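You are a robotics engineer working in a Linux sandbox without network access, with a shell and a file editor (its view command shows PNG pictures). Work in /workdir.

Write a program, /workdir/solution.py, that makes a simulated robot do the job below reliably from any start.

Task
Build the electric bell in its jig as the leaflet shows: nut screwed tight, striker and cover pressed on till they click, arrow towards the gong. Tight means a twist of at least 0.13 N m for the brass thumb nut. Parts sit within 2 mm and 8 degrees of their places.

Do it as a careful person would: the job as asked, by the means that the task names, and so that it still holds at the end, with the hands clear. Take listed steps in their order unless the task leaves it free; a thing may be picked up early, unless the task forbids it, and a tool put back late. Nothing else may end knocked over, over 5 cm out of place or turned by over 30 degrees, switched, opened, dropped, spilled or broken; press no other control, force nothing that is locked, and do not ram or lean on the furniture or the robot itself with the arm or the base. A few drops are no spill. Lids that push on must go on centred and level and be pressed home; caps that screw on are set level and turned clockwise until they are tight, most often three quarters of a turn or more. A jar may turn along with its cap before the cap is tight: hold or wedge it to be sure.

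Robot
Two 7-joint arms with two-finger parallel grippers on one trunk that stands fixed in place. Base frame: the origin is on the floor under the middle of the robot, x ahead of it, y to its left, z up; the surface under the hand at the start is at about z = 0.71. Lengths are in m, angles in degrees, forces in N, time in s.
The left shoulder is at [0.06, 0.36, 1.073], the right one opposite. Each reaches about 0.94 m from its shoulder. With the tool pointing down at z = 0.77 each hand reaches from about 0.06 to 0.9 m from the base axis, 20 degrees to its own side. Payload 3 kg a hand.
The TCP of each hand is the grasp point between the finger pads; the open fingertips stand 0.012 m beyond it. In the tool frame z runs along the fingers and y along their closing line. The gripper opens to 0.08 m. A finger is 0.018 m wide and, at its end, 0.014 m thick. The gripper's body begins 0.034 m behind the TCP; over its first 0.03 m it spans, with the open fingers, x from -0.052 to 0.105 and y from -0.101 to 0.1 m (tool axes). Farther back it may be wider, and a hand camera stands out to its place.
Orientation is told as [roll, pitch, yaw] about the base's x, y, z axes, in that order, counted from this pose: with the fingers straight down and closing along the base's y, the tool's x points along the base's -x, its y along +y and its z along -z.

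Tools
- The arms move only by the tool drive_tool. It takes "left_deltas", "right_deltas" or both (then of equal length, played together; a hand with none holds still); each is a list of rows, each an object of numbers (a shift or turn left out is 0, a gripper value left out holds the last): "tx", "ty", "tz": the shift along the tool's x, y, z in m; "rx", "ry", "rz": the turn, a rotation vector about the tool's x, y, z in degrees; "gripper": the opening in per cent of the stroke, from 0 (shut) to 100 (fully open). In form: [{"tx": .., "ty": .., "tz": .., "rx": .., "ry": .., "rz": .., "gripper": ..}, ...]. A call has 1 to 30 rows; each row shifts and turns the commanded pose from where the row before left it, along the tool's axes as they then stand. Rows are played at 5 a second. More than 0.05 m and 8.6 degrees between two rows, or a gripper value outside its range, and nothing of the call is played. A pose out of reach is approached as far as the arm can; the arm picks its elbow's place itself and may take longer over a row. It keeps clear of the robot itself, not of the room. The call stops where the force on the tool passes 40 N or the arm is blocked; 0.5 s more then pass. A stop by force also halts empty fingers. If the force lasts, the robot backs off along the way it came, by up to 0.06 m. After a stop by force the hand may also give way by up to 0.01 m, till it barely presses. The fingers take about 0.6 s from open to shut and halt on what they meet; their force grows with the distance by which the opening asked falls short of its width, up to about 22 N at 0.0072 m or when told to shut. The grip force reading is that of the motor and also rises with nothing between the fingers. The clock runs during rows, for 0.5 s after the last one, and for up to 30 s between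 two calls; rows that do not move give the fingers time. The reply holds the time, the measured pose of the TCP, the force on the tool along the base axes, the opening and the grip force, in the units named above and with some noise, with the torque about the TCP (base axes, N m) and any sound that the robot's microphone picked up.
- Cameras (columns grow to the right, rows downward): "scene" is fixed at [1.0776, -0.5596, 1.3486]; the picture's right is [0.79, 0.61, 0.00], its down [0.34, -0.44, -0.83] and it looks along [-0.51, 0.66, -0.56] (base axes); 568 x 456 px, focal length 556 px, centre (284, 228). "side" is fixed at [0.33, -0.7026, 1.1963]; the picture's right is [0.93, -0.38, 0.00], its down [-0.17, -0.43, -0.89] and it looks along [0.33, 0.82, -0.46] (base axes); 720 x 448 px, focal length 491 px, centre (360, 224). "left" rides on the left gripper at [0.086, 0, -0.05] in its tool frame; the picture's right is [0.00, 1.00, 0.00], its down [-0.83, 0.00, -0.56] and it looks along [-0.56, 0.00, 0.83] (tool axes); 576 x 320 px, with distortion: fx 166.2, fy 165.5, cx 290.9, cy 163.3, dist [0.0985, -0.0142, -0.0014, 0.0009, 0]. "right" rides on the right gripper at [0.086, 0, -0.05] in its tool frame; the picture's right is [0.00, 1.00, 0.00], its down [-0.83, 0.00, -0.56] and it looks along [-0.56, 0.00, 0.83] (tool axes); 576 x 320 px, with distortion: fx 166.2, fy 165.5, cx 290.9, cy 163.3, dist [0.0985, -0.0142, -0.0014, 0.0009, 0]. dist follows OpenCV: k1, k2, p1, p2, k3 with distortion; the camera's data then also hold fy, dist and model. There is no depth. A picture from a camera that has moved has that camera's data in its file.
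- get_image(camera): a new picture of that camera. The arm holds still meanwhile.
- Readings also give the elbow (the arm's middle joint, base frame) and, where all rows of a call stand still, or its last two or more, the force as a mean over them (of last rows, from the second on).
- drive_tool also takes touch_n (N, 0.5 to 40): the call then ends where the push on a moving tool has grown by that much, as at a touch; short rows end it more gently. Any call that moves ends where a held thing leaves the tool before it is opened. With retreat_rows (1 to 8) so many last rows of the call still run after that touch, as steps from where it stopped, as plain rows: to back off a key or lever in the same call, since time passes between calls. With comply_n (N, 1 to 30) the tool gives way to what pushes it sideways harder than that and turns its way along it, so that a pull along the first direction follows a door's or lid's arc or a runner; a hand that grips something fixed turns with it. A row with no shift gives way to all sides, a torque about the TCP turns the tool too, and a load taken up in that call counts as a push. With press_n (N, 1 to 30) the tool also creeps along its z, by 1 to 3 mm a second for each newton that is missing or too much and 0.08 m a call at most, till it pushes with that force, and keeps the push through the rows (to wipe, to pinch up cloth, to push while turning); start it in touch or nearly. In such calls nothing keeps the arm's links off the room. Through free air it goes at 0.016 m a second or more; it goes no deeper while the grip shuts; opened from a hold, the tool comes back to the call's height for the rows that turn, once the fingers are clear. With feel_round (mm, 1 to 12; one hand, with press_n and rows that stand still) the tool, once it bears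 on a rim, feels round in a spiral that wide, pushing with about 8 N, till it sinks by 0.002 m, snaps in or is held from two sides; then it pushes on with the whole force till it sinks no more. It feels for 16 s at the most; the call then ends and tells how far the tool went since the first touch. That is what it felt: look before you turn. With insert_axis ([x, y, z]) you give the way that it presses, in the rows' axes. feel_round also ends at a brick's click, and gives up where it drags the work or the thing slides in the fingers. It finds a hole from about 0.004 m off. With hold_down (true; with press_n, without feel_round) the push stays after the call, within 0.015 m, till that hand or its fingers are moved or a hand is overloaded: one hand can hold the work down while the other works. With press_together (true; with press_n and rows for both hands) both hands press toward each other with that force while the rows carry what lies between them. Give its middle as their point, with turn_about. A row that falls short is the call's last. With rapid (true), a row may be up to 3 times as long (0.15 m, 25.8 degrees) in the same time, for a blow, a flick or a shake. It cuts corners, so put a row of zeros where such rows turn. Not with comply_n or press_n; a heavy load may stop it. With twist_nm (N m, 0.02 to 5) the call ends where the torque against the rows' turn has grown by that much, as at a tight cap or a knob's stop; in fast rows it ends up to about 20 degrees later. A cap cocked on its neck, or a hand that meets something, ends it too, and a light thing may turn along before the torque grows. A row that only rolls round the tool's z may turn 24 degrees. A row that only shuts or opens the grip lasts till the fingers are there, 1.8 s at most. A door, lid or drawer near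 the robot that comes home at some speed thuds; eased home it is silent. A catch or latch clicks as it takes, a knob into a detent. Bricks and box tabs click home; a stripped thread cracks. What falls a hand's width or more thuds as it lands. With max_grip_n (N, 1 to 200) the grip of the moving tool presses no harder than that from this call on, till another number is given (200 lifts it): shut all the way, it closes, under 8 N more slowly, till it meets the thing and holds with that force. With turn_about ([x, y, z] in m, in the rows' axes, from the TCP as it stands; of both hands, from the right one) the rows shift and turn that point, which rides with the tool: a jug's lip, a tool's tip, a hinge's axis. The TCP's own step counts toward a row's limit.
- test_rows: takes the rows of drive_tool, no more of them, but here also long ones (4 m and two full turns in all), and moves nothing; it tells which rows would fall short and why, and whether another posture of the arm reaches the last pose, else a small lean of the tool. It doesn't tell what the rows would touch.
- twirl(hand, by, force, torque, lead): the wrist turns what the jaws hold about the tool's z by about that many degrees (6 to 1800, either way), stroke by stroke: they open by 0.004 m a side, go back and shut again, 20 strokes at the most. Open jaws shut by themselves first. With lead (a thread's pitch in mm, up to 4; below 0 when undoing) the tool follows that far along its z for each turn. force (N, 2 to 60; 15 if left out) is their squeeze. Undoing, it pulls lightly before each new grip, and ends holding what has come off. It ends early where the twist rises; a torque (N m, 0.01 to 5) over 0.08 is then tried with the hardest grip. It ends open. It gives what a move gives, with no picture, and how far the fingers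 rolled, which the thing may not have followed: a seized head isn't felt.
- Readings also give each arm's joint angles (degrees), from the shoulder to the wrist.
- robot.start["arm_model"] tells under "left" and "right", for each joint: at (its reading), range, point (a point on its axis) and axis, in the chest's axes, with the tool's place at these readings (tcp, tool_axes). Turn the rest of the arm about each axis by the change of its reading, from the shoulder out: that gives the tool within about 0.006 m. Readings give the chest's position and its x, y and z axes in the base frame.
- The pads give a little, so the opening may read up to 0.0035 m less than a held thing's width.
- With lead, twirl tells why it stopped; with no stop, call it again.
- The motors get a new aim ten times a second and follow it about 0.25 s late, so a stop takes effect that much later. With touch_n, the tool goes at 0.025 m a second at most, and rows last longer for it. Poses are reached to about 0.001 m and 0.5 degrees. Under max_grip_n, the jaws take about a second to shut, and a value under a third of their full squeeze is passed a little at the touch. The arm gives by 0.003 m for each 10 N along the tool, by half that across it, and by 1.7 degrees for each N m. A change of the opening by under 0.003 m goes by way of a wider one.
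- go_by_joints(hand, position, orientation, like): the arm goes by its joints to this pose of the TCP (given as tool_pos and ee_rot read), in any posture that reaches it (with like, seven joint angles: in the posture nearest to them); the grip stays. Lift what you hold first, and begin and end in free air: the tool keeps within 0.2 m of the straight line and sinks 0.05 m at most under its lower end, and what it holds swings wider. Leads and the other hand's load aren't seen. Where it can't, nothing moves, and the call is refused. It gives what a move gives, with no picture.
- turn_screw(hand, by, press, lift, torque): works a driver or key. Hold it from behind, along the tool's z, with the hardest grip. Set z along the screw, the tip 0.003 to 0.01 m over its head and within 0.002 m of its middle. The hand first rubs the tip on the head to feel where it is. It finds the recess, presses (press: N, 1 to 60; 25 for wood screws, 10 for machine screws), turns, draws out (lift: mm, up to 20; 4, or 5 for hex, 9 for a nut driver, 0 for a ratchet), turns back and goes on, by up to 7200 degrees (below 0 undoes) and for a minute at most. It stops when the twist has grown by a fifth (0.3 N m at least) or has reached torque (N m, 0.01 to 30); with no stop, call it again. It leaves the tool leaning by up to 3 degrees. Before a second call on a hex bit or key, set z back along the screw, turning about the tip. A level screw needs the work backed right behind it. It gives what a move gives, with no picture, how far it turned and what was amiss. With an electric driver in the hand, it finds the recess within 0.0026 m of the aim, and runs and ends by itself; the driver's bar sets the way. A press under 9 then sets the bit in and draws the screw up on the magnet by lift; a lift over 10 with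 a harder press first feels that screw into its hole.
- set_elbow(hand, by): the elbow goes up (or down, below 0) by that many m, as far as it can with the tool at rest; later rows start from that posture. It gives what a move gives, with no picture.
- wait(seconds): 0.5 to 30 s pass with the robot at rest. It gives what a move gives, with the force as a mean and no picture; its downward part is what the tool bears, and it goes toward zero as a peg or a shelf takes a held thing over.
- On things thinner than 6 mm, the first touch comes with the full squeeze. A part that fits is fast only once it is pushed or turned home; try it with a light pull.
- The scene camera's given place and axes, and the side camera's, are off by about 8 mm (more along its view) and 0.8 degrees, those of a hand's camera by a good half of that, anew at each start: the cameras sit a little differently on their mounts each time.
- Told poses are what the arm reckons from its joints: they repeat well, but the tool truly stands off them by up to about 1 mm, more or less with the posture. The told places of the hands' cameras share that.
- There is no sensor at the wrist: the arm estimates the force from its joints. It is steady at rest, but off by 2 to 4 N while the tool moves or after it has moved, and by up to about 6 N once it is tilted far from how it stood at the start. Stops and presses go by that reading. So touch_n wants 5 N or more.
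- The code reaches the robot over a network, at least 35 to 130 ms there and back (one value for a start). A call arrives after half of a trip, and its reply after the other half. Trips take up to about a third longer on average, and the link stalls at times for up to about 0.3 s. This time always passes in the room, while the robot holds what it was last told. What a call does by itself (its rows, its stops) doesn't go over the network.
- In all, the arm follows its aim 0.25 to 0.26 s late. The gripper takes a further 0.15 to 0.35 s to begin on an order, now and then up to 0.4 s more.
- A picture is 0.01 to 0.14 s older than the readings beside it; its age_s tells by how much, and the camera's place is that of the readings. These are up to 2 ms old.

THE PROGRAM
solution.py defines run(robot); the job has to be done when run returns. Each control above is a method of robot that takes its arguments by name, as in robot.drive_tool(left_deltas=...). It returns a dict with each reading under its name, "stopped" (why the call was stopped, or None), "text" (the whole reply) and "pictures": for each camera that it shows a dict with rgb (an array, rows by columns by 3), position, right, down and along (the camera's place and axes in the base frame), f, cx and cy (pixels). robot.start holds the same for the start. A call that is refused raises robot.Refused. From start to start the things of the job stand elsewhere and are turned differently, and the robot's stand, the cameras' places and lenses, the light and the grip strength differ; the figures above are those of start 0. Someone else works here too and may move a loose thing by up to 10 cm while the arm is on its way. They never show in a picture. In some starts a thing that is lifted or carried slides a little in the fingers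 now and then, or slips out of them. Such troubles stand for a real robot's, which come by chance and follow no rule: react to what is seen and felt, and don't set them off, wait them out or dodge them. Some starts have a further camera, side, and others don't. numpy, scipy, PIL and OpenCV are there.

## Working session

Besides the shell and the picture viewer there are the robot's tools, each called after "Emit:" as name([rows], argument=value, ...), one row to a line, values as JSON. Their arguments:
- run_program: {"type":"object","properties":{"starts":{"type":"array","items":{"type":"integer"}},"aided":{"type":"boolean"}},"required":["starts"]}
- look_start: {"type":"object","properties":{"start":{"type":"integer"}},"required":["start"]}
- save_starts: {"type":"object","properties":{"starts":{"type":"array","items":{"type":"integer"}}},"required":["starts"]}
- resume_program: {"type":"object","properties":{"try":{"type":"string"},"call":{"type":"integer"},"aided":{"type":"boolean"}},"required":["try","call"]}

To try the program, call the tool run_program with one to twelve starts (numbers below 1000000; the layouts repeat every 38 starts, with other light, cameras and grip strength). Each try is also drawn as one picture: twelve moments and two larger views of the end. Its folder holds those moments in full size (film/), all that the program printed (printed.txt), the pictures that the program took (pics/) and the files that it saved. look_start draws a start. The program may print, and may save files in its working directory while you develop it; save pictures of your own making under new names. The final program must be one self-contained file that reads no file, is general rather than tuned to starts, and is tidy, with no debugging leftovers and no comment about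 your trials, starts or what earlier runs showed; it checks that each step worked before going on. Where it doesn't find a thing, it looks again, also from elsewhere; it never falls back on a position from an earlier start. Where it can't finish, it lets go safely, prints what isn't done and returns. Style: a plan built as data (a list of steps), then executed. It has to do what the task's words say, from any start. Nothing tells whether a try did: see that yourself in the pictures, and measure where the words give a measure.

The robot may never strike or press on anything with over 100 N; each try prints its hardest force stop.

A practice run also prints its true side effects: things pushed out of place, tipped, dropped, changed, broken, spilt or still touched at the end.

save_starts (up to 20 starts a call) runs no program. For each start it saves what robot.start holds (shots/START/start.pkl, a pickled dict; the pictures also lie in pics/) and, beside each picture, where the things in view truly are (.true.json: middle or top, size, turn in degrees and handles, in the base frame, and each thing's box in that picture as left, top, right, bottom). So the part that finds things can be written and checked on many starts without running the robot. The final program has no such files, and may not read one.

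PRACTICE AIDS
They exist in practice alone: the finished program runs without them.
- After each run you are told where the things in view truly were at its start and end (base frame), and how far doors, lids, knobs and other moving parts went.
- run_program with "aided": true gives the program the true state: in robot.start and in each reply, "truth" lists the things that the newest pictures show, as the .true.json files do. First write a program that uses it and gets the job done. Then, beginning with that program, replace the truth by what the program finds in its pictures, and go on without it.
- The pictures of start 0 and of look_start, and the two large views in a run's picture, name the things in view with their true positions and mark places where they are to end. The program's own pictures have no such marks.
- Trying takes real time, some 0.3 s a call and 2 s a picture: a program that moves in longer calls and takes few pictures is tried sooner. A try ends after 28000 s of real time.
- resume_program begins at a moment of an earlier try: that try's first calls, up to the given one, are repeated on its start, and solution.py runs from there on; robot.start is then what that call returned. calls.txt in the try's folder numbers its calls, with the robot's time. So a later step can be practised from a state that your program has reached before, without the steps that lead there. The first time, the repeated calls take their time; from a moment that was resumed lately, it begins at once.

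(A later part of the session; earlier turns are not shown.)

```bash
cd /workdir && cat src/c_kin.py src/e_map.py src/f_hand.py
```

```text
# ---------------------------------------------------------------- arm kinematics

DOWN = pose(turn=(0, 180, 0))


def tool_pose(reading, side):
    turn = Rotation.from_euler('xyz', reading[side + '_ee_rot'], degrees=True).as_matrix()
    return pose(1000 * np.array(reading[side + '_tool_pos']), turn) @ DOWN


class Chain:
    """One arm's joints, for whole stacks of postures at once."""

    def __init__(self, start, side):
        model = start['arm_model'][side]
        chest = pose(1000 * np.array(start['chest position']), np.array(start['chest axes']).T)
        self.zero = np.array(model['at'])
        self.low, self.high = np.array(model['range']).T
        self.points = carry(chest, 1000 * np.array(model['point']))
        self.axes = unit(np.array(model['axis']) @ chest[:3, :3].T)
        self.tool = tool_pose(start, side)

    def forward(self, joints):
        """Tool poses, joint places and joint axes."""
        count = len(joints)
        turn, shift = np.tile(np.eye(3), (count, 1, 1)), np.zeros((count, 3))
        points, axes = [], []
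        for point, axis, change in zip(self.points, self.axes, (joints - self.zero).T):
            points.append(turn @ point + shift)
            axes.append(turn @ axis)
            turn = turn @ Rotation.from_rotvec(change[:, None] * axis, degrees=True).as_matrix()
            shift = points[-1] - turn @ point
        frames = np.tile(np.eye(4), (count, 1, 1))
        frames[:, :3, :3], frames[:, :3, 3] = turn, shift
        return frames @ self.tool, np.stack(points, 1), np.stack(axes, 1)

    def solve(self, goals, seeds=None, rounds=24):
        """Elbow-up postures for tool poses, and their room to the joint limits (below 0: out of reach)."""
        if seeds is None:
            ahead = goals[:, :3, 3] - 150 * goals[:, :3, 2] - self.points[0]
            joints = np.tile([0., 25, 0, 110, 0, 45, 0], (len(goals), 1))
            joints[:, 0] = np.degrees(np.arctan2(ahead[:, 1], ahead[:, 0])) * self.axes[0, 2]
            tools, _, axes = self.forward(joints)
            twist = Rotation.from_matrix(goals[:, :3, :3] @ tools[:, :3, :3].transpose(0, 2, 1)).as_quat()
            roll = 2 * np.degrees(np.arctan2((twist[:, :3] * axes[:, 6]).sum(1), twist[:, 3]))
            middle = (self.low[6] + self.high[6]) / 2
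            joints[:, 6] = (roll - middle + 180) % 360 - 180 + middle
        else:
            joints = np.array(seeds, float)
        for turn in range(rounds):
            tools, points, axes = self.forward(joints)
            twist = Rotation.from_matrix(goals[:, :3, :3] @ tools[:, :3, :3].transpose(0, 2, 1)).as_rotvec()
            miss = np.c_[(goals - tools)[:, :3, 3] / 300, twist]
            rates = np.concatenate([np.cross(axes, tools[:, None, :3, 3] - points) / 300, axes], 2)
            wish = np.zeros_like(joints)
            if turn < rounds - 5:
                wish[:, 2] = -0.3 * joints[:, 2]
                wish += np.maximum(self.low + 25 - joints, 0) - np.maximum(joints - self.high + 25, 0)
            wish = np.radians(wish)[:, :, None]
            square = rates.transpose(0, 2, 1) @ rates + 1e-3 * np.eye(6)
            step = wish + rates @ np.linalg.solve(square, miss[:, :, None] - rates.transpose(0, 2, 1) @ wish)
            step = np.degrees(step[:, :, 0])
            joints = joints + step / np.maximum(1, np.abs(step).max(1, keepdims=True) / 20)
            joints = np.clip(joints, self.low, self.high)
        room = np.minimum(joints - self.low, self.high - joints)
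        room[:, 3] = np.minimum(joints[:, 3] - 30, room[:, 3])
        return joints, np.where(norm(miss) < 0.005, room.min(1), -1)
# ---------------------------------------------------------------- what stands where, for keeping clear

MAP_LOW, MAP_SIZE = np.array([-750, -450]), np.array([1500, 1150])


def stamp(heights, solids):
    """Raise a height map (one cell a millimetre) to the tops of some solids."""
    for solid in solids:
        low = np.clip(np.floor(solid.corners[:, :2].min(0) - MAP_LOW), 0, MAP_SIZE - 1).astype(int)
        high = np.clip(np.ceil(solid.corners[:, :2].max(0) - MAP_LOW), 0, MAP_SIZE - 1).astype(int) + 1
        x, y = np.ogrid[low[0]:high[0], low[1]:high[1]]
        top, bottom = np.inf, -np.inf
        for a, b, c, d in solid.planes:
            level = -(a * (x + MAP_LOW[0]) + b * (y + MAP_LOW[1]) + d) / (c if abs(c) > 1e-6 else 1e-6)
            top, bottom = (np.minimum(top, level), bottom) if c > -1e-6 else (top, np.maximum(bottom, level))
        patch = heights[low[0]:high[0], low[1]:high[1]]
        patch[:] = np.where(top >= bottom, np.maximum(patch, top), patch)
    return heights


def height(heights, points):
    cells = np.clip(np.rint(points[..., :2] - MAP_LOW).astype(int), 0, MAP_SIZE - 1)
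    return heights[cells[..., 0], cells[..., 1]]


def outer_points(solids, spacing):
    shape = Shape(solids, spacing)
    return np.vstack([shape.corners, shape.points, skin(solids, spacing)[0]])


GROUND = stamp(np.full(MAP_SIZE, BENCH_Z, np.float32), BOARD + FITTINGS + BASE)
ROOM = stamp(GROUND.copy(), FURNITURE)
PALM_POINTS = outer_points(PALM, 14)
FINGER_POINTS = np.vstack([outer_points(FINGER[:1], 3.5), outer_points(FINGER[1:], 6)])
TIP_POINTS = np.array([(x, y, TIP) for x in np.linspace(-9, 9, 5) for y in np.linspace(0, 14.5, 4)])


class Clutter:
    """The room with some loose things in it."""

    def __init__(self, solids, overhangs=()):
        self.heights, self.overhangs = stamp(ROOM.copy(), solids), overhangs
        self.grown = {}

    def room(self, points, margin):
        """The least height of some points over whatever lies within a margin of them."""
        if margin not in self.grown:
            form = cv2.MORPH_ELLIPSE if margin < 12 else cv2.MORPH_RECT
            self.grown[margin] = cv2.dilate(self.heights, cv2.getStructuringElement(form, (2 * margin + 1,) * 2))
        room = points[..., 2] - height(self.grown[margin], points)
        for solid in self.overhangs:
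            near = points[..., 0] < solid.corners[:, 0].max() + margin + 12
            room[near] = np.minimum(room[near], 10 * (solid.gap(points[near]) - margin))
        return room.min(-1)

    def finger_room(self, tools, opening, margin, points=FINGER_POINTS):
        side = tools[:, None, :3, 1] * np.reshape(opening, (-1, 1, 1)) / 2
        return np.minimum(*(self.room(carry(tools, points * (1, sign, 1)) + sign * side, margin) for sign in (1, -1)))

    def hand_room(self, tools, opening, margin, load=None):
        """The least height of the hand, and of the points it carries, over things near it, for each tool pose."""
        room = np.minimum(self.finger_room(tools, opening, margin), self.room(carry(tools, PALM_POINTS), margin + 6) - 1)
        return room if load is None else np.minimum(room, self.room(carry(tools, load), margin))
# ---------------------------------------------------------------- one hand

CRUISE = 85                                            # the tool's least height on longer ways


class Setback(Exception):
    """Something did not go as planned; the step starts over."""


def between(a, b, millimetres, degrees):
    """Poses on the straight way from a to b, b included."""
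    distance, turn = apart(a, b)
    count = max(1, int(np.ceil(max(distance / millimetres, turn / degrees))))
    shift, turn = b[:3, 3] - a[:3, 3], rotvec(b @ inv(a))
    return [nudged(a, np.r_[shift, turn] * k / count, a[:3, 3]) for k in range(1, count + 1)]


class Hand:
    """One arm with its gripper and camera. Poses are in the jig's frame, as this arm reckons it."""

    def __init__(self, robot, side):
        self.robot, self.side = robot, side
        self.chain = Chain(robot.start, side)
        self.reading = robot.start
        self.aim = tool_pose(robot.start, side)
        self.mount = inv(self.aim) @ camera_pose(robot.start['pictures'][side])
        self.jig = np.eye(4)
        self.load = None                                  # points of what it carries, in the tool's frame

    @property
    def tool(self):
        return inv(self.jig) @ tool_pose(self.reading, self.side)

    @property
    def goal(self):
        return inv(self.jig) @ self.aim

    @property
    def opening(self):
        return 1000 * self.reading[self.side + '_gripper_width']

    @property
    def joints(self):
        return np.array(self.reading[self.side + '_joint angles'])

    @property
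    def force(self):
        return np.array(self.reading[self.side + '_wrist_force'])

    def call(self, control, **arguments):
        """Use a control after which the commanded pose is no longer known."""
        self.reading = getattr(self.robot, control)(hand=self.side, **arguments)
        self.aim = tool_pose(self.reading, self.side)
        return self.reading

    def drive(self, poses, opening=None, **options):
        """Play one row for each pose. Gives the reason for a stop, if there was one."""
        for first in range(0, len(poses), 30):
            rows = []
            for target in poses[first:first + 30]:
                step, self.aim = inv(self.aim) @ self.jig @ target, self.jig @ target
                rows.append(dict(zip(('tx', 'ty', 'tz', 'rx', 'ry', 'rz'), np.r_[step[:3, 3] / 1000, rotvec(step)].tolist())))
            if opening is not None:
                rows[0]['gripper'] = float(np.clip(opening / 0.8, 0, 100))
            self.reading = self.robot.drive_tool(**{self.side + '_deltas': rows}, **options)
            if self.reading['stopped'] or 'press_n' in options or 'comply_n' in options:
                self.aim = tool_pose(self.reading, self.side)
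            if self.reading['stopped']:
                return self.reading['stopped']
        return None

    def move(self, target, pace=40, **options):
        return self.drive(between(self.goal, target, pace, 8), **options)

    def grip(self, opening, **options):
        return self.drive([self.goal], opening, **options)

    def trim(self, target, within=0.25):
        """Come to a pose more exactly than a plain move does."""
        for _ in range(3):
            miss = target[:3, 3] - self.tool[:3, 3]
            if norm(miss[:2]) < within and abs(miss[2]) < 2 * within or norm(miss) > 3:
                return
            self.drive([shifted(self.goal, 0.8 * miss)])

    def look(self):
        self.reading = self.robot.wait(seconds=0.5)
        picture = self.robot.get_image(camera=self.side)['pictures'][self.side]
        view = View(picture, tool_pose(self.reading, self.side), self.opening)
        view.put(self.tool, self.mount)
        return view

    def postures(self, tools, clutter, seeds=None):
        """Postures for tool poses, and their room to the joint limits; below 0 where the arm can't be."""
        joints, room = self.chain.solve(self.jig @ tools, seeds)
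        points = carry(inv(self.jig), self.chain.forward(joints)[1].reshape(-1, 3)).reshape(-1, 7, 3)
        elbow, wrist, flange = points[:, 3], points[:, 4], points[:, 6] - 70 * tools[:, :3, 2]
        links = np.stack([elbow + (wrist - elbow) * s for s in (0, 0.3, 0.6, 0.8, 1)] + [flange, flange - 70 * tools[:, :3, 2]], 1)
        return joints, np.where(clutter.room(links, 62) > 62, room, -1)

    def route(self, target, clutter):
        """A clear way to a pose: straight if that is free, else by way of a greater height."""
        start = self.goal
        for lift in (None, 0, 30, 70, 130, 200, 300):
            ends = [start, target]
            if lift is None and norm((start - target)[:2, 3]) > 70 and min(start[2, 3], target[2, 3]) < CRUISE:
                continue
            if lift is not None:
                level = min(max(start[2, 3], target[2, 3], max(min(start[2, 3], target[2, 3]), CRUISE) + lift), 400)
                ends = [shifted(end, (0, 0, level - end[2, 3])) for end in ends]
            joints, room = self.postures(np.array(ends), clutter)
            joints[0] = self.chain.solve(self.jig @ ends[0][None], self.joints[None])[0][0]
            count = int(max(apart(*ends)[0] / 30, np.abs(joints[1] - joints[0]).max() / 6)) + 1
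            share = np.linspace(0, 1, count + 1)[1:, None]
            seeds = joints[0] + (joints[1] - joints[0]) * share
            across = inv(self.jig) @ self.chain.forward(seeds)[0]
            across[:, :3, 3] = ends[0][:3, 3] + (ends[1] - ends[0])[:3, 3] * share
            across[-1] = ends[1]
            if room[1] < 0 or self.postures(across, clutter, seeds)[1].min() < 0:
                continue
            fine = np.array([p for a, b in zip([ends[0], *across], across) for p in between(a, b, 10, 4)])
            down = np.array(between(ends[1], target, 10, 4))
            if (clutter.hand_room(fine, self.opening, 8, self.load).min() > 6
                    and clutter.hand_room(down, self.opening, 2, self.load).min() > 0):
                corners = [start, ends[0], *across, target]
                return [p for a, b in zip(corners, corners[1:]) if max(apart(a, b)) > 0.01 for p in between(a, b, 45, 8.4)]
        return None

    def travel(self, target, clutter, **options):
        way = self.route(target, clutter)
        if way is None:
            raise Setback('no clear way for the %s hand' % self.side)
        stop = self.drive(way or [target], **options)
        if stop:
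            raise Setback(stop)

    def facing(self, spot, heading, lean, distance):
        """The tool pose that has the camera look at a spot, heading that way and leaning that far from straight down."""
        camera = spin(heading - 90) @ pose(turn=(180 + lean, 0, 0)) @ spin(180)
        return pose(spot) @ camera @ pose((0, 0, -distance)) @ inv(self.mount)
```

```bash
cd /workdir && cat src/d_view.py src/h_grip.py src/i_bench.py
```

```text
# ---------------------------------------------------------------- pictures, and fitting shapes to their edges

FINE = 64                                              # slopes of brightness are kept in such fractions of a level


def sample(image, pixels, method=cv2.INTER_LINEAR):
    pixels = pixels.astype(np.float32)
    return cv2.remap(image, pixels[..., 0], pixels[..., 1], method, borderMode=cv2.BORDER_REPLICATE)


def camera_pose(picture):
    axes = Rotation.from_matrix(np.c_[picture['right'], picture['down'], picture['along']])
    return pose(1000 * np.array(picture['position']), axes.as_matrix())


class View:
    """A hand camera's picture; 'told' is the tool's pose in the robot's frame."""

    def __init__(self, picture, told, opening):
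        self.rgb, self.told, self.opening = picture['rgb'], told, opening
        self.size = np.array(self.rgb.shape[1::-1])
        self.focal = np.array([picture['f'], picture.get('fy', picture['f'])])
        self.centre = np.array([picture['cx'], picture['cy']]) - 0.25
        self.lens = np.array(picture.get('dist', np.zeros(5)), float)
        smooth = cv2.GaussianBlur(self.rgb.astype(np.float32), (0, 0), 0.6)
        self.slopes = [cv2.Sobel(smooth, cv2.CV_32F, 1 - k, k, scale=FINE / 8).round().astype(np.int16) for k in (0, 1)]
        self.hand = [PALM[0].moved(pose((0, 0, -11)))] + [s for f in FINGER for s in mirrored(f.moved(pose((0, opening / 2, 0))))]
        self.put(np.eye(4), inv(told) @ camera_pose(picture))

    def put(self, tool, mount):
        """Say where the tool was in the frame that things are fitted in, and the camera on the tool."""
        self.tool, self.mount = tool, mount
        self.eye, self.back = (tool @ mount)[:3, 3], inv(tool @ mount)

    def project(self, points):
        return np.stack(self.pixels(*np.moveaxis(points @ self.back[:3, :3].T + self.back[:3, 3], -1, 0)), -1)

    def pixels(self, x, y, depth):
        """Columns and rows of points given in the camera's frame."""
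        depth = np.maximum(depth, 1)
        x, y = x / depth, y / depth
        square = np.minimum(x * x + y * y, 5)
        k1, k2, p1, p2, fx, fy, cx, cy = np.r_[self.lens[:4], self.focal, self.centre].tolist()
        bend = 1 + square * (k1 + square * k2) + 2 * p1 * y + 2 * p2 * x
        return (x * bend + p2 * square) * fx + cx, (y * bend + p1 * square) * fy + cy

    def rays(self):
        """The direction that each pixel looks in."""
        wanted = np.mgrid[:self.size[1], :self.size[0]].reshape(2, -1)[::-1].astype(np.float32)
        flat = np.zeros_like(wanted)
        for _ in range(7):
            flat += (wanted - self.pixels(*flat, np.float32(1))) * np.float32(0.8 / self.focal[0])
        return unit(np.c_[flat.T, np.ones(flat.shape[1])] @ self.back[:3, :3]).astype(np.float32)

    def shows(self, points, others=()):
        """Which points are in the picture and behind neither the hand nor other solids."""
        pixels, to_tool = self.project(points), inv(self.tool)
        ok = (pixels > 3).all(1) & (pixels < self.size - 4).all(1) & (carry(self.back, points)[:, 2] > 15)
        ok[ok] = ~hidden(self.hand, carry(to_tool, points[ok]), self.mount[:3, 3])
        ok[ok] = ~hidden(others, points[ok], self.eye)
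        return ok

    def match(self, points, steps, outward, reach):
        """Look across model edges for the picture's edges.

        'outward' points to the darker side where that is known, else it is 0. Gives each edge's
        offset in pixels, how that changes as the point moves, its contrast and its length."""
        pixels = self.project(points)
        rates = np.stack([self.project(points + 0.01 * axis) - pixels for axis in np.eye(3)], 2) / 0.01
        along = (rates @ steps[:, :, None])[:, :, 0]
        across = unit(along[:, ::-1] * (-1, 1))
        pull = (across[:, None] @ rates)[:, 0]
        darker = np.sign((pull * outward).sum(1))[:, None]
        offsets = np.arange(-reach - 0.5, reach + 0.6, 0.5)
        probes = pixels[:, None] + offsets[:, None] * across[:, None]
        slope = sum(sample(self.slopes[k], probes, cv2.INTER_CUBIC) * across[:, k, None, None] for k in (0, 1)) / FINE
        strength = np.where(darker == 0, norm(slope) / 3 ** 0.5, np.maximum(-darker * slope.mean(2), 0))
        inner = strength[:, 1:-1]
        peaks = inner * (inner >= strength[:, :-2]) * (inner > strength[:, 2:])
        best, rows = (peaks * np.exp(-0.8 * (offsets[1:-1] / reach) ** 2)).argmax(1), np.arange(len(points))
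        before, top, after = (strength[rows, best + k] for k in range(3))
        fine = np.clip(0.5 * (before - after) / np.minimum(before - 2 * top + after, -1e-6), -1, 1)
        return -(offsets[best + 1] + 0.5 * fine), pull, peaks[rows, best], norm(along)


def edge_terms(view, shape, at, reach, about, others=(), keep=None):
    """Normal equations for moving a shape onto its edges in one view, and the edge length found and expected."""
    ids, outline = shape.edges(carry(inv(at), view.eye))
    points = carry(at, shape.points[ids])
    ok = view.shows(points, others) if keep is None else keep[ids]
    if ok.sum() < 3:
        return np.zeros((6, 6)), np.zeros(6), 0, 0
    ids, outline, points = ids[ok], outline[ok], points[ok]
    outward = (shape.first[ids] + shape.second[ids]) * (shape.sign[ids] * outline)[:, None]
    offset, pull, contrast, length = view.match(points, shape.steps[ids] @ at[:3, :3].T, outward @ at[:3, :3].T, reach)
    trust = np.clip((contrast - 0.8) / 6, 0, 1) / (1 + (offset / max(reach / 3, 0.45)) ** 2)
    weight = trust * np.minimum(length, 2) / 0.8
    rows = np.c_[pull, np.radians(np.cross(points - about, pull))]
    return rows.T @ (rows * weight[:, None]), rows.T @ (weight * offset), trust @ length, length.sum()


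def refine(shape, at, views, reaches=(3, 2, 1.5, 1.5), doubt=(10,) * 3 + (20,) * 3, others=()):
    """Fit a shape's pose to its edges. Gives the pose and the share of its edges that were found."""
    start, prior = at, np.diag(1 / np.square(doubt))
    for reach in reaches:
        about = carry(at, shape.middle)
        square, slope, found, expected = (sum(t) for t in zip(*(edge_terms(v, shape, at, reach, about, others) for v in views)))
        moved = np.r_[about - carry(start, shape.middle), rotvec(at @ inv(start))]
        at = nudged(at, -np.linalg.solve(square + prior + np.diag([0.3] * 3 + [0.03] * 3), slope + prior @ moved), about)
    return at, found / max(expected, 20)


def twist_in(frame, about):
    """Matrix that turns a small shift and turn about a frame's origin, in its axes, into one about a point outside."""
    turn, lever = frame[:3, :3], np.radians(about - frame[:3, 3])
    return np.block([[turn, np.cross(turn.T, lever).T], [np.zeros((3, 3)), turn]])


def find_pads(views, mount):
    """Where the camera sits on the tool, roughly, from the dark pads of the open fingers."""
    view = views[0]
    view.put(np.eye(4), mount)
    ids, outline = PADS.edges(view.eye)
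    ids = ids[outline & PAD_EDGES[ids]]
    points = PADS.points[ids]
    outward = view.project(points + 0.1 * (PADS.first[ids] + PADS.second[ids])) - view.project(points)
    along = unit(view.project(points + 0.1 * PADS.steps[ids]) - view.project(points))
    outward = unit(outward - along * (outward * along).sum(1, keepdims=True))
    shifts = np.mgrid[-13.5:14:0.9, -13.5:14:0.9, -13.5:14:0.9].reshape(3, -1).T
    pixels = view.project(points - shifts[:, None])
    slopes = [np.median([v.slopes[k].mean(2, np.float32) for v in views], 0) / FINE for k in (0, 1)]
    rise = sum(sample(slopes[k], pixels) * outward[:, k] for k in (0, 1))
    return shifted(mount, shifts[np.clip(rise, -5, 5).sum(1).argmax()])


PAD_EDGES = (np.abs(PADS.points[:, 1]) > 42) | (PADS.points[:, 2] < -2)
PLAY = np.diag([0.3 ** 2] * 3 + [0.06 ** 2] * 3)       # how far a told pose may be off, mm and degrees squared


def calibrate(views, jig, mount, reaches, pads=1.0):
    """Fit the jig's pose in one arm's told frame, and its camera's pose on the tool, to the jig's edges and the pads."""
    first = mount
    for reach in reaches:
        square = np.diag([1e-3] * 3 + [30, 30, 1e-2] + [1e-2] * 3 + [2] * 3)
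        slope = square @ np.r_[0, 0, 0, rotvec(jig @ spin(90)) @ jig[:3, :3] * (1, 1, 0), (inv(first) @ mount)[:3, 3], rotvec(inv(first) @ mount)]
        found = expected = 0
        for view in views:
            view.put(np.eye(4), mount)
            terms = edge_terms(view, PADS, np.eye(4), min(reach, 2), view.eye, keep=PAD_EDGES)
            rows = np.c_[np.zeros((6, 6)), -twist_in(mount, view.eye)]
            square += rows.T @ terms[0] @ rows * pads / len(views)
            slope += rows.T @ terms[1] * pads / len(views)
            view.put(inv(jig) @ view.told, mount)
            terms = edge_terms(view, LANDMARKS, np.eye(4), reach, view.eye, PILLAR)
            slack = np.linalg.inv(np.eye(6) + terms[0] @ PLAY)
            rows = np.c_[twist_in(np.eye(4), view.eye), -twist_in(view.tool @ mount, view.eye)]
            square += rows.T @ slack @ terms[0] @ rows
            slope += rows.T @ slack @ terms[1]
            found, expected = found + terms[2], expected + terms[3]
        step = -np.linalg.solve(square, slope)
        jig, mount = jig @ pose(step[:3], step[3:6]), mount @ pose(step[6:9], step[9:])
    for view in views:
        view.put(inv(jig) @ view.told, mount)
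    return jig, mount, found / max(expected, 1)


def find_jig(view):
    """The jig's rough pose in the robot's frame, by its white frame round the black base, and how well that matches."""
    view.put(view.told, view.mount)
    x, y = np.meshgrid(np.arange(200., 900, 2), np.arange(-450., 400, 2))
    grey = np.sqrt(sample(view.rgb, view.project(np.stack([x, y, np.full_like(x, 732)], -1))).astype(np.float32).min(2))
    u, v = np.meshgrid(np.arange(-110., 111, 2), np.arange(-110., 111, 2))
    best = 0, None
    for turn in range(-120, -59, 3):
        local = np.abs(carry(spin(-turn), np.stack([u, v, 0 * u], -1)))
        outside = np.maximum(local[..., 0] - 80, local[..., 1] - 45)
        pattern = np.select([outside < -4, outside < 4, outside < 14], [-0.25, 1, -0.2], 0).astype(np.float32)
        scores = cv2.matchTemplate(grey, cv2.GaussianBlur(pattern, (0, 0), 1), cv2.TM_CCOEFF_NORMED)
        _, score, _, (column, row) = cv2.minMaxLoc(scores)
        if score > best[0]:
            best = score, pose((x[0, column + 55], y[row + 55, 0], 725), (0, 0, turn))
    return best
# ---------------------------------------------------------------- ways to take hold of a part

ALL_ROUND = range(0, 360, 15)
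# Faces that the pads can pinch: turns of the closing line from the part's y, the line's x, half the faces' width,
# their lower and upper end, and whether the part can be built in when held there.
PINCHES = {'yoke': [((0, 180), 0, 3.5, 9, 27, True), ((0, 180), 0, 5.8, 0, 7.8, False)],
           'coil': [(ALL_ROUND, 0, 2, 0, 19, True)],
           'spacer': [(ALL_ROUND, 0, 0, 0, 18, True)],
           'gong': [(ALL_ROUND, 0, 0, 0, 9, True)],
           'nut': [(ALL_ROUND, 0, 0, 0, 11.3, True)],
           'striker': [((0, 180), 0, 5.9, 0, 11.6, True), ((90, 270), 0, 14, 4.2, 11.6, True), ((0, 180), 25, 9, 2, 3.4, False)],
           'cover': [((0, 90, 180, 270), 0, 12, 0, 47, True)]}
GRIP = np.dtype([('pose', float, (4, 4)), ('width', float), ('gap', float), ('cost', float),
                 ('turn', int), ('lean', int), ('aside', float), ('pinch', int), ('final', bool)])


def pad_places(half, low, high):
    """Tool poses, for a closing line along y, whose pads cover enough of a face; with leans, side shifts and costs."""
    face = np.array([(x, 0, z) for x in np.linspace(-half, half, 1 + int(half)) for z in np.arange(low + 0.5, high)])
    leans, asides, depths = np.mgrid[-180:180:10, -6:7:3, -8:(high - low) / 2 + 10:1.0].reshape(3, -1)
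    poses = stack(np.tile((0, 0, (low + high) / 2), (len(leans), 1)), leans[:, None] * EY) @ DOWN
    poses = poses @ stack(-np.c_[asides, 0 * asides, depths], np.zeros((len(leans), 3)))
    local = carry(np.linalg.inv(poses), face)
    under = (np.abs(local[..., 0]) < 8.7) & (local[..., 2] > -6) & (local[..., 2] < TIP)
    cover = np.hypot(*((np.where(under, local[..., k], -99).max(1) - np.where(under, local[..., k], 99).min(1)).clip(0) for k in (0, 2)))
    sunk = np.where(under, TIP - local[..., 2], 0).max(1)
    costs = 0.35 * np.maximum(12 - cover, 0) + 0.35 * np.maximum(9 - sunk, 0) + 0.12 * np.abs(asides) + 0.03 * np.abs(depths - 3)
    good = (cover > 3.5) & (sunk > 3.5)
    return poses[good], leans[good], asides[good], costs[good]


def grips_on(kind, at, clutter):
    """The grips on a lying part that leave the fingertips room."""
    found = []
    for number, (turns, x, half, low, high, final) in enumerate(PINCHES[kind.name]):
        poses, leans, asides, costs = pad_places(half, low, high)
        band = kind.outside[(kind.outside[:, 2] > low - 0.1) & (kind.outside[:, 2] < high + 0.1)] - (x, 0, 0)
        for turn in turns:
            across = carry(spin(-turn), band)
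            width = 2 * across[np.abs(across[:, 0]) < 9, 1].max()
            line = pose((x, 0, 0), (0, 0, turn))
            tools = at @ line @ poses
            usable = (tools[:, 2, 2] < -0.5) & (np.abs(tools[:, 2, 1]) < 0.6)
            grips = np.zeros(usable.sum(), GRIP)
            grips['pose'], grips['lean'], grips['aside'] = line @ poses[usable], leans[usable], asides[usable]
            grips['width'], grips['turn'], grips['pinch'], grips['final'], grips['cost'] = width, turn, number, final, np.inf
            for gap, margin, fine in ((5, 1, 2.5), (8, 2, 0.8), (14, 3, 0)):
                room = np.min([clutter.finger_room(tools[usable], min(width + g, 80), margin, TIP_POINTS) for g in (0, gap)], 0)
                cost = np.where(room > 0.8, costs[usable] + fine + 0.4 * np.maximum(2.5 - room, 0), np.inf)
                grips['gap'][cost < grips['cost']] = min(gap, 80 - width)
                grips['cost'] = np.minimum(cost, grips['cost'])
            found.append(grips[np.isfinite(grips['cost'])])
    return np.concatenate(found)


def shortlist(kind, at, grips, clutter, count=150):
    """The cheapest grip from each direction, if the whole hand has room for it."""
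    grips = grips[np.argsort(grips['cost'])]
    grips = grips[np.isfinite(grips['cost'])][:4000]
    if len(grips):
        local = carry(np.linalg.inv(grips['pose']), kind.feet)
        x, y, z = np.abs(local[..., 0]), np.abs(local[..., 1]), local[..., 2]
        grips = grips[~((x < 10.5) & (z < TIP + 1) & (y > grips['width'][:, None] / 2 + 1.5) | (z < -30)).any(1)]
    grips = grips[np.sort(np.unique(grips[['turn', 'lean', 'pinch']], return_index=True)[1])][:count]
    if len(grips):
        grips = grips[np.min([clutter.hand_room(at @ grips['pose'] @ pose((0, 0, -back)), grips['width'] + grips['gap'], 1)
                              for back in (0, 15, 30, APPROACH)], 0) > 0.3]
    return grips


APPROACH = 45                                          # the hand comes at a part from this far back


def strain(hand, tools, clutter):
    """A cost for tool poses that grows near the arm's limits and is infinite beyond them."""
    room = hand.postures(tools, clutter)[1]
    return np.where(room > 4, np.maximum(25 - room, 0) / 10, np.inf)


def reach_cost(hand, tools, clutter):
    return np.maximum(strain(hand, tools, clutter), strain(hand, tools @ pose((0, 0, -APPROACH)), clutter))


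def building_grip(step, kind, at, hands, clutter):
    """The best (cost, hand, grip, seat) for taking a part and building it in at one go, or None."""
    grips = grips_on(kind, at, clutter)
    grips = grips[(np.abs(grips['lean']) <= step.lean) & grips['final'] & ((grips['aside'] == 0) | (step.lean > 0))]
    best = None
    for facing in step.facings:
        seats = pose(step.seat) @ stack(np.zeros((len(grips), 3)), (facing - grips['turn'])[:, None] * EZ)
        fits = kind.turned | ((facing - grips['turn']) % (360 // len(kind.twins)) == 0)
        some = grips[fits]
        tools = shifted(seats[fits], (0, 0, step.short)) @ some['pose']
        room = np.min([clutter.finger_room(tools, np.minimum(some['width'] + g, 80), 2, TIP_POINTS) for g in (0, 6)], 0)
        some['cost'] += np.where(room > 1, 0.08 * np.abs(some['lean']) + 0.1 * np.abs(some['aside']), np.inf)
        some = shortlist(kind, at, some, clutter, 60)
        if not len(some):
            continue
        seats = pose(step.seat) @ stack(np.zeros((len(some), 3)), (facing - some['turn'])[:, None] * EZ)
        tools = shifted(seats, (0, 0, step.short)) @ some['pose']
        free = clutter.hand_room(tools, np.minimum(some['width'] + 6, 80), 1) > 0.3
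        for hand, extra in hands:
            costs = np.where(free, some['cost'], np.inf) + extra + 0.4 * step.facings.index(facing)
            costs += reach_cost(hand, at @ some['pose'], clutter) + reach_cost(hand, tools, clutter)
            k = costs.argmin()
            if costs[k] < (best[0] if best else np.inf):
                best = costs[k], hand, some[k], seats[k]
    return best
# ---------------------------------------------------------------- the bench: what lies where, and the hands that look at it

PARK = {'left': pose((250, 620, 1100), (0, 0, 40)) @ DOWN, 'right': pose((300, -620, 1100), (0, 0, -40)) @ DOWN}
# The first views of each hand: the spot looked at, the heading, the lean and the distance.
TOUR = {'right': [((0, 0, 0), 180, 34, 170), ((0, 0, 0), 90, 25, 230), ((70, 120, 0), 90, 10, 210),
                  ((200, 10, 0), 90, 10, 220), ((200, 0, 0), 0, 25, 200)],
        'left': [((0, 0, 0), 0, 34, 170), ((0, 0, 0), 90, 25, 230), ((-70, 120, 0), 90, 10, 210),
                 ((-120, -20, 0), 90, 10, 220), ((-180, 0, 0), 180, 28, 220)]}
UNSEEN = [box('any', (-300, 350), (-150, 200), (0, 50))]


class Thing:
    def __init__(self, name):
        self.kind, self.at, self.built = KINDS[name], None, False

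    @property
    def middle(self):
        return carry(self.at, self.kind.middle)

    @property
    def solids(self):
        return [] if self.at is None else [s.moved(self.at) for s in self.kind.solids]


class Bench:
    def __init__(self, robot):
        self.hands = [Hand(robot, side) for side in ('right', 'left')]
        self.active = None
        self.things = [Thing(name) for name in ('cover', 'tape', 'striker', 'gong', 'coil', 'coil', 'nut', 'spacer', 'yoke')]
        self.leaflet = [Solid(s.material, np.vstack([carry(pose((-472, y, BENCH_Z)), s.corners) for y in (-25, 15)])) for s in LEAFLET]
        self.unseen = UNSEEN

    def solids(self, *without):
        return [s for thing in self.things if thing not in without for s in thing.solids]

    def clutter(self, *without):
        return Clutter(self.leaflet[:1] + self.unseen + self.solids(*without), self.leaflet[1:])

    def use(self, hand):
        """Make way for a hand by parking the other."""
        if self.active is not hand:
            other = self.hands[hand is self.hands[0]]
            park = inv(other.jig) @ PARK[other.side]
            if self.active is None:
                other.drive(between(other.goal, park, 45, 8))
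            else:
                other.travel(park, self.clutter())
            self.active = hand

    def look_at(self, hand, spot, wishes, costs):
        """A view of a spot from the cheapest (heading, lean, distance) that the hand can get to, or None."""
        self.use(hand)
        clutter = self.clutter()
        tools = np.array([hand.facing(spot, *wish) for wish in wishes])
        joints, room = hand.postures(tools, clutter)
        costs = costs + np.abs(joints - hand.joints).max(1) / 150 + np.maximum(25 - room, 0) / 15
        costs[(room < 6) | (clutter.hand_room(tools, 80, 8) < 7)] = np.inf
        for k in np.argsort(costs)[:12]:
            if np.isfinite(costs[k]) and hand.route(tools[k], clutter) is not None:
                hand.travel(tools[k], clutter, opening=80)
                return hand.look()
        return None

    def tour(self, hand):
        changes = np.mgrid[-40:41:20, -10:31:10, -30:31:30].reshape(3, -1).T
        views = [self.look_at(hand, spot, wish + changes, norm(changes / (20, 8, 30))) for spot, *wish in TOUR[hand.side]]
        return [view for view in views if view is not None]

    def start(self, pictures):
        """Find the jig, learn how each camera sits, and find everything."""
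        jig = max((find_jig(View(pictures[h.side], h.aim, h.opening)) for h in self.hands), key=lambda found: found[0])[1]
        views = []
        for hand in self.hands:
            hand.jig = jig
        for hand in self.hands:
            hand.jig = jig
            own = self.tour(hand)
            jig, hand.mount, share = calibrate(own, jig, find_pads(own, hand.mount), (8, 6, 4, 3, 2, 1.5, 1.5))
            hand.jig, views = jig, views + own
        at, share = find_leaflet(views)
        if share > 0.3:
            self.leaflet = [s.moved(at) for s in LEAFLET]
        self.find(self.things, views)
        self.unseen = []

    def clues(self, views, *without):
        solids = self.leaflet + self.solids(*without)
        return [Clues(view, solids) for view in views]

    def find(self, things, views, near=None):
        """Look for things in some views, anywhere or near a spot. What doesn't show well enough is marked as lost."""
        for thing in things:
            thing.at = None
        clues = self.clues(views)
        for thing in things:
            kind, solids = thing.kind, self.solids()
            heights = stamp(GROUND.copy(), self.leaflet[:1] + solids)
            places, spread = (likely_places(kind, clues, heights, 4), 0.25 * kind.radius) if near is None else ([near], 3)
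            found = search(kind, clues, heights, self.leaflet + BOARD + PILLAR + solids, places, spread)
            total, seen = kind.rate(found[0][1][None], clues)
            thing.doubt = [(found[0][0] - score, at) for score, at in found[1:]]
            thing.quality = total[0] / max(seen[0], 1)
            if total[0] > 0.2 * seen[0] + 300:
                thing.at = max(found[0][1] @ kind.twins, key=lambda at: round(at[2, 2], 3))
                if thing is not things[-1]:
                    for clue in clues:
                        clue.add(thing.solids)

    def inspect(self, thing, hand):
        """Close views of a thing from two sides."""
        wishes = np.array([(heading, lean, distance) for heading in range(0, 360, 20)
                           for lean, distance in ((34, 160), (20, 175), (48, 165), (30, 210), (56, 185))])
        spot, views = thing.middle, []
        eyes = np.array([(hand.facing(spot, *wish) @ hand.mount)[:3, 3] for wish in wishes])
        others, points = self.leaflet + BOARD + BASE + self.solids(thing), carry(thing.at, thing.kind.feet[:40])
        costs = np.abs(wishes[:, 1] - 34) / 30 + (wishes[:, 2] - 160) / 30 + [4 * hidden(others, points, eye).mean() for eye in eyes]
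        for _ in range(2):
            view = self.look_at(hand, spot, wishes, costs)
            if view is not None:
                views.append(view)
                costs = costs + np.maximum(50 - angle(eyes - spot, view.eye - spot), 0) / 10
        return views
```

```bash
cd /workdir && cat src/g_find.py
```

```text
# ---------------------------------------------------------------- finding parts by their colours and outlines

# Colours are taken against the board's: lightness, warmth (red over blue) and tint (green over both), as logarithms.
# Each row: lightness and its spread, warmth and its spread, tint, its growth with warmth and its spread.
COLOURS = {'board': (0, 0.16, 0, 0.02, 0, 0, 0.01), 'wood': (-0.33, 0.22, 0.52, 0.045, 0.03, 0, 0.015),
           'black': (-0.65, 0.4, 0.18, 0.04, -0.01, 0, 0.015), 'white': (0, 0.42, 0.21, 0.05, 0.01, 0, 0.015),
           'label': (0, 0.4, 0.21, 0.05, 0, 0, 0.015), 'print': (0.25, 0.25, 0.22, 0.07, 0, -0.3, 0.02),
           'tape': (0.05, 0.3, 0.3, 0.05, 0.04, 0, 0.015), 'bore': (-0.85, 0.45, 0.28, 0.06, 0.02, 0, 0.02),
           'steel': (-0.25, 0.4, 0.22, 0.08, 0.01, 0, 0.02), 'iron': (-0.8, 0.28, 0.1, 0.1, -0.01, 0, 0.02),
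           'chrome': (0, 0.3, 0.16, 0.05, -0.02, 0, 0.02), 'mirror': (-0.53, 0.25, 0.19, 0.2, -0.01, 0, 0.025),
           'flange': (-1.05, 0.5, 0.12, 0.14, -0.02, 0, 0.03), 'hole': (-1.8, 0.65, 0.25, 0.3, 0.02, 0.2, 0.05),
           'copper': (-1.45, 0.42, 1.3, 0.5, -0.01, 0.13, 0.06), 'brass': (-0.55, 0.42, 0.9, 0.26, 0.2, 0.27, 0.03),
           'red': (-0.78, 0.36, 1.2, 0.25, -0.45, -0.38, 0.045), 'slot': (-2, 0.6, 1, 0.5, -0.35, -0.42, 0.08),
           'plate': (0, 0.45, 0.23, 0.06, 0.01, 0, 0.015), 'grey': (-0.4, 0.6, 0.22, 0.14, 0, 0, 0.025), 'any': (-0.7, 0.8, 0.5, 0.5, 0, 0, 0.14)}
LAYERS = [m for m in COLOURS if m not in ('board', 'wood', 'black', 'plate', 'grey', 'any')] + ['around']
SLANTS = 8                                             # directions of edges that are told apart
DIRECTIONS = sphere(220).astype(np.float32)


def likelihood(colours, row):
    light, light_spread, warm, warm_spread, tint, growth, tint_spread = row
    warmer = colours[1] - warm
    far = 1 + (((colours[0] - light) / light_spread) ** 2 + (warmer / warm_spread) ** 2
               + ((colours[2] - tint - growth * warmer) / tint_spread) ** 2) / 5
    return 1 / (np.square(far * far) * (light_spread * warm_spread * tint_spread))


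class Clues:
    """For each pixel of a view, how much it speaks for each material and each slant of edge, against what is known."""

    def __init__(self, view, solids):
        self.view, self.rows = view, int(view.size[1])
        self.known = []
        self.depth = np.full(view.size.prod(), np.inf, np.float32)
        self.owner = np.full(view.size.prod(), -1, np.int16)
        self.add([s.moved(view.tool) for s in view.hand] + BENCH + BOARD + FITTINGS + BASE + FURNITURE + solids)

    def add(self, solids):
        rays = self.view.rays()
        for solid in solids:
            reach = solid.reach(self.view.eye, rays)
            self.owner[reach < self.depth] = len(self.known)
            self.depth = np.minimum(self.depth, reach)
            self.known.append(solid.material)
        self.weigh()

    def weigh(self):
        owner = self.owner.reshape(self.rows, -1)
        border = cv2.morphologyEx(owner, cv2.MORPH_GRADIENT, np.ones((3, 3))) > 0
        border = cv2.dilate(border.astype(np.uint8), cv2.getStructuringElement(cv2.MORPH_CROSS, (3, 3))).ravel() > 0
        names = list(COLOURS)
        behind = np.array([names.index(m if m in names else 'any') for m in self.known + ['any']])[self.owner]
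        board, wood = (behind == 0) & ~border, (behind == 1) & ~border
        logs = np.log(cv2.GaussianBlur(self.view.rgb.astype(np.float32), (0, 0), 0.6) + 8).reshape(-1, 3)
        colours = np.float32([[1 / 3] * 3, [1, 0, -1], [-0.5, 1, -0.5]]) @ logs.T
        middles = [np.median(colours[:, part & (self.depth < 450)][:, ::5], 1) if (part & (self.depth < 450)).sum() > 1500 else None
                   for part in (board, wood)]
        table = dict(COLOURS)
        if middles[0] is None:
            middles[0] = (np.median(colours, 1) if middles[1] is None else middles[1]) - np.float32((-0.33, 0.52, 0.03))
        colours -= middles[0][:, None]
        if middles[1] is not None:
            light, warm, tint = (middles[1] - middles[0]).tolist()
            table['wood'] = (light, 0.22, warm, 0.04, tint, 0, 0.013)
        usual = np.zeros(len(behind), np.float32)
        for number in np.unique(behind):
            here = behind == number
            usual[here] = likelihood(colours[:, here], table[names[number]])
        odd = (likelihood(colours, COLOURS['grey']) + likelihood(colours, COLOURS['any'])) / 2
        each = [likelihood(colours, COLOURS[m]) for m in LAYERS[:-1]]
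        rare = 0.05 * odd + 0.15 * np.mean(each, 0)
        usual = np.where(behind == names.index('any'), 6 * odd, np.where(border, usual / 2 + 2 * odd, usual)) + rare
        plain = board | wood
        floor = np.where(plain, -2.5, -1).astype(np.float32)
        layers = [np.clip(np.log(one / usual + 1e-6), floor, 4) for one in each]
        layers.append(np.where(plain, np.clip(np.log(1.15 - rare / usual), -2, 0.1), 0))
        shade = cv2.GaussianBlur(self.view.rgb, (0, 0), 2).reshape(-1, 3).mean(1, np.float32)
        across, down = (s.reshape(-1, 3).astype(np.float32) / FINE * (170 / (shade + 50))[:, None] for s in self.view.slopes)
        xx, xy, yy = ((a * b) @ np.float32([1 / 3] * 3) for a, b in ((across, across), (across, down), (down, down)))
        slopes = [np.sqrt(np.maximum(xx * np.sin(t) ** 2 - 2 * xy * np.sin(t) * np.cos(t) + yy * np.cos(t) ** 2, 0))
                  for t in np.arange(SLANTS, dtype=np.float32) * np.float32(np.pi / SLANTS)]
        top = np.where(plain, 1, np.where(border, 0.3, 0.7)).astype(np.float32)
        for k in range(SLANTS):
            clear = np.maximum(slopes[k] - slopes[k - SLANTS // 2] - 0.7, 0)
            layers.append(5 * (np.minimum(clear / (clear + 4), top) - 0.3))
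        self.maps = np.array([(25 * layer).astype(np.int8) for layer in layers])
        self.limit = np.where(behind < 2, 9999, np.minimum(self.depth + 6, 9999)).astype(np.int16)
        frame = np.ones((self.rows, len(behind) // self.rows), bool)
        frame[1:-1, 1:-1] = False
        self.limit[frame.ravel()] = -9999

    def read(self, local, layers):
        """The clues under points in the camera's frame (poses x 3 x points), and which of the points show."""
        x, y = self.view.pixels(local[:, 0], local[:, 1], local[:, 2])
        columns = len(self.limit) // self.rows
        cells = np.clip(y + 0.5, 0, self.rows - 1).astype(np.int32) * columns + np.clip(x + 0.5, 0, columns - 1).astype(np.int32)
        shown = (norm(local.transpose(0, 2, 1)) < self.limit[cells]) & (local[:, 2] > 15)
        return self.maps[layers, cells] * shown, shown


class Kind(Shape):
    """A kind of part. 'ups' are the directions in it that point up as it lies; 'twins' map it on to itself."""

    def __init__(self, name, solids, key, ups, twins=(), turned=False):
        super().__init__(solids)
        self.name, self.key, self.twins, self.turned = name, key, np.array([np.eye(4), *twins]), turned
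        self.rests = np.array([swing(unit(up), EZ) @ pose(-self.middle) for up in ups])
        self.tilts = np.array([angle(up, EZ) for up in ups])
        bulk = [s for s in solids if -s.gap(s.middle) > 0.1]
        self.outside = outer_points(bulk, 4)
        self.outside = self.outside[np.unique(np.rint(self.outside / 2.5), axis=0, return_index=True)[1]]
        self.feet = self.outside[np.random.default_rng(0).permutation(len(self.outside))[:260]]
        self.marks = self.middle + 0.7 * self.radius * np.vstack([np.eye(3), -np.eye(3)])
        if turned:
            self.marks[:, :2] = 0
        surface = skin(solids, self.radius / 22)
        keys = surface[0][np.isin(surface[2], key)] - self.middle
        keys = np.vstack([carry(spin(a), keys) for a in range(0, 360, 10)])
        self.footprint = cv2.GaussianBlur(np.histogram2d(*keys[:, :2].T, 35, [(-52.5, 52.5)] * 2)[0], (0, 0), 1)
        looks = [self.look(self.middle + 200 * direction, *surface) for direction in DIRECTIONS]
        self.spots, self.lines = (np.array(part, np.float32) for part in zip(*looks))

    def look(self, eye, points, normals, materials):
        """Weighted samples of what shows from an eye: spots with their layers, and bits of edge with their directions."""
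        chance, sight = np.random.default_rng(0), unit(eye - self.middle)
        areas = np.maximum((unit(eye - points) * normals).sum(1), 0) * (self.radius / 22) ** 2
        areas *= np.where(np.isin(materials, ['hole', 'bore', 'label', 'print']), 2.5, 1)
        areas[areas > 0] *= ~hidden(self.solids, points[areas > 0], eye)
        ids, _ = self.edges(eye)
        across = np.cross(self.steps[ids], sight)
        lengths = norm(across)
        around = np.vstack([self.points[ids] + 2.5 * side * unit(across) for side in (1, -1)])
        free = ~hidden(self.solids, eye + 2 * (around - eye), eye)
        layers = np.r_[[LAYERS.index(m) for m in materials], np.full(len(around), len(LAYERS) - 1)]
        areas = np.r_[areas, 2.5 * np.tile(lengths, 2) * free]
        odds = areas / np.sqrt(np.bincount(layers, areas)[layers] + 1)
        samples = []
        for rows, sizes, odds in ((np.c_[np.vstack([points, around]), layers], areas, odds),
                                  (np.c_[self.points[ids], unit(self.steps[ids])], 6 * lengths, lengths)):
            marks = (np.arange(200) * 0.618034 + chance.random()) % 1
            picks = np.searchsorted(np.cumsum(odds) / odds.sum(), marks)
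            samples.append(np.c_[rows[picks], sizes[picks] / odds[picks] * odds.sum()].T)
        return samples

    def rate(self, poses, clues, count=200):
        """How much the pictures speak for each pose, and the same for each unit of the part that shows."""
        total, seen = np.zeros(len(poses)), np.zeros(len(poses))
        for clue in clues:
            frames = (clue.view.back @ poses).astype(np.float32)
            turn, shift = frames[:, :3, :3], frames[:, :3, 3:]
            middles = turn @ self.middle.astype(np.float32) + shift[:, :, 0]
            which = ((-middles[:, None] @ turn)[:, 0] @ DIRECTIONS.T).argmax(1)
            spots, lines = self.spots[which, :, :count], self.lines[which, :, :count]
            local, along = turn @ lines[:, :3] + shift, turn @ lines[:, 3:6]
            slant = np.arctan2(along[:, 1] * local[:, 2] - along[:, 2] * local[:, 1], along[:, 0] * local[:, 2] - along[:, 2] * local[:, 0])
            slants = len(LAYERS) + np.rint(slant * (SLANTS / np.pi)).astype(np.int32) % SLANTS
            nearness = (200 / np.maximum(norm(middles), 130)) ** 2 / count
            for places, layers, weights in ((turn @ spots[:, :3] + shift, spots[:, 3].astype(np.int32), spots[:, 4]), (local, slants, lines[:, 6])):
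                values, shown = clue.read(places, layers)
                total += nearness * (values * weights).sum(1) / 25
                seen += nearness * (shown * weights).sum(1)
        return total, seen

    def missing(self, at, clues):
        """The share of a part's place where the pictures show bare bench, and how many times over that place shows."""
        points, bare, seen = carry(at, self.feet), 0, 0
        for clue in clues:
            values, shown = clue.read(carry(clue.view.back, points).T[None], LAYERS.index('around'))
            bare, seen = bare + (values > 0).mean(), seen + (values != 0).mean()
        return bare / max(seen, 0.01), seen

    def differ(self, poses, other):
        """How far a part is from lying as at another pose, for each pose."""
        others = carry(other @ self.twins, self.marks)
        return norm(carry(poses, self.marks)[:, None] - others).max(2).min(1)

    def clearance(self, poses, heights):
        feet = carry(poses, self.feet)
        return (feet[..., 2] - height(heights, feet)).min(1)


def likely_places(kind, clues, heights, count):
    """Spots on the bench where the pictures show most of a part's key materials."""
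    x, y = np.mgrid[-330:400:3., -140:248:3.]
    points, total = np.stack([x, y, 0 * x], -1), 0
    for lift in (5, 12, 0.7 * kind.radius):
        points[..., 2] = cv2.GaussianBlur(np.minimum(height(heights, points), 20), (0, 0), 2) + lift
        votes, seen = 0, 0.5
        for clue in clues:
            local = carry(clue.view.back, points).transpose(0, 2, 1)
            values, shown = zip(*(clue.read(local, LAYERS.index(m)) for m in kind.key))
            nearness = np.minimum(1, 250 / norm(points - clue.view.eye)) ** 2
            votes, seen = votes + nearness * np.max(values, 0), seen + nearness * shown[0]
        total = np.maximum(total, cv2.filter2D(np.maximum(votes / seen - 10, 0), -1, kind.footprint, borderType=cv2.BORDER_CONSTANT))
    places = []
    for _ in range(count):
        best = np.unravel_index(total.argmax(), total.shape)
        places.append(points[best])
        total[norm(points[..., :2] - points[best][:2]) < max(18, 0.7 * kind.radius)] = -1
    return places


def find_leaflet(views):
    shape, doubt = Shape(LEAFLET, 4), (10, 10, 0.2, 0.05, 0.05, 3)
    tries = [refine(shape, pose((x, y, BENCH_Z)), views, (10, 7, 5, 3, 2), doubt) for x in (-495, -485, -475) for y in (-15, 5)]
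    return max(tries, key=lambda found: found[1])


def distinct(kind, poses, scores, gap, count):
    """Numbers of the best poses that differ from each other."""
    order, kept = np.argsort(-scores)[:40 * count], []
    while len(order) and len(kept) < count:
        kept.append(order[0])
        order = order[kind.differ(poses[order], poses[order[0]]) > gap]
    return kept


def judge(kind, poses, clues, heights, count=200):
    """Scores of poses: what the pictures say, less a fine for floating or sinking."""
    scores = []
    for some in np.array_split(poses, 1 + len(poses) * count // 30000):
        total, seen = kind.rate(some, clues, count)
        scores.append(total - seen * np.minimum(0.1 * np.maximum(np.abs(kind.clearance(some, heights)) - 0.7, 0), 1))
    return np.concatenate(scores)


def polish(kind, at, clues, heights, others):
    """Fit a pose to the edges, and lay it flat if the pictures allow that."""
    views = [clue.view for clue in clues]
    fitted = refine(kind, at, views, (2.5, 2, 1.5), (2,) * 3 + (8,) * 3, others)[0]
    poses, bonus = [at, fitted], [0.94, 1]
    tilt, about = angle(fitted[:3, 2], EZ), carry(fitted, kind.middle)
    off = min(kind.tilts - tilt, key=abs)
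    if abs(off) < 9:
        flat = nudged(fitted, np.r_[0, 0, 0, off * unit(np.cross(EZ, fitted[:3, 2]))], about)
        flat = shifted(flat, (0, 0, -kind.clearance(flat[None], heights)[0]))
        sway = 0.05 if abs(tilt + off - 90) > 45 else 1
        poses.append(refine(kind, flat, views, (2, 1.5, 1.5), (3, 3, 0.15, sway, sway, 10), others)[0])
        bonus.append(1.05)
    scores = judge(kind, np.array(poses), clues, heights) * bonus
    return scores.max(), poses[scores.argmax()]


def search(kind, clues, heights, others, places, spread):
    """The poses near some places that suit the pictures best, as (score, pose), best first."""
    chance = np.random.default_rng(len(places))

    def settle(poses, share):
        poses[:, 2, 3] -= share * kind.clearance(poses, heights)
        return poses

    count = 900 * len(places) + 2500
    spots = np.array(places)[np.arange(count) % len(places)] + chance.normal(0, spread, (count, 3))
    tilts = chance.normal(0, 18, (count, 3)) * (1, 1, 0) * (chance.random((count, 1)) < 0.5)
    rests = kind.rests[np.where(chance.random(count) < 0.3, 0, chance.integers(len(kind.rests), size=count))]
    poses = settle(stack(spots, tilts) @ stack(0 * spots, chance.uniform(0, 360, (count, 1)) * EZ) @ rests, 1)
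    scores = judge(kind, poses, clues, heights, 32)
    for keep, brood, step, points in ((160, 8, 4, 32), (100, 10, 3, 40), (60, 14, 2.2, 48), (40, 20, 1.6, 64),
                                      (24, 24, 1.2, 80), (16, 30, 0.9, 100), (12, 30, 0.7, 200)):
        parents = np.repeat(poses[distinct(kind, poses, scores, 0.25 * kind.radius, keep)], brood, 0)
        count, about = len(parents), carry(parents, kind.middle[None])[:, 0]
        steps = chance.normal(0, step * (kind.radius / 20) ** 0.5, (count, 6)) * (chance.random((count, 6)) < 0.6)
        steps[::brood] = 0
        poses = stack(about + steps[:, :3], steps[:, 3:] * 80 / kind.radius) @ stack(-about, 0 * about) @ parents
        poses = settle(poses, (chance.random(count) < 0.6) & (np.arange(count) % brood > 0))
        scores = judge(kind, poses, clues, heights, points)
    best = poses[distinct(kind, poses, scores, 0.25 * kind.radius, 5)]
    best = [*best, *(best[0] @ pose(kind.middle, turn) @ pose(-kind.middle) for turn in ((180, 0, 0), (0, 0, 90), (0, 0, 180)))]
    scores, poses = (np.array(part) for part in zip(*(polish(kind, at, clues, heights, others) for at in best)))
    return [(scores[k], poses[k]) for k in distinct(kind, poses, scores, 0.25 * kind.radius, 3)]


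KINDS = {kind.name: kind for kind in (
    Kind('cover', COVER, ['red'], [EZ, EX, -EX, EY, -EY, -EZ]),
    Kind('tape', TAPE, ['tape'], [EZ], turned=True),
    Kind('striker', STRIKER, ['steel', 'brass'], [(-0.15, 0, 1), -EZ, (0.1, 1, 0), (0.1, -1, 0)]),
    Kind('gong', GONG, ['chrome'], [EZ], turned=True),
    Kind('coil', COIL, ['copper', 'flange'], [EZ, -EZ, EX, EY, EX + EY, EX - EY], [spin(180)]),
    Kind('nut', NUT, ['brass'], [EZ, -EZ, EX], turned=True),
    Kind('spacer', SPACER, ['white'], [EZ, EX], [pose((0, 0, 18), (180, 0, 0))], turned=True),
    Kind('yoke', YOKE, ['steel', 'iron'], [EZ, (1, 0, -0.12), -EZ], [spin(180)]))}
```

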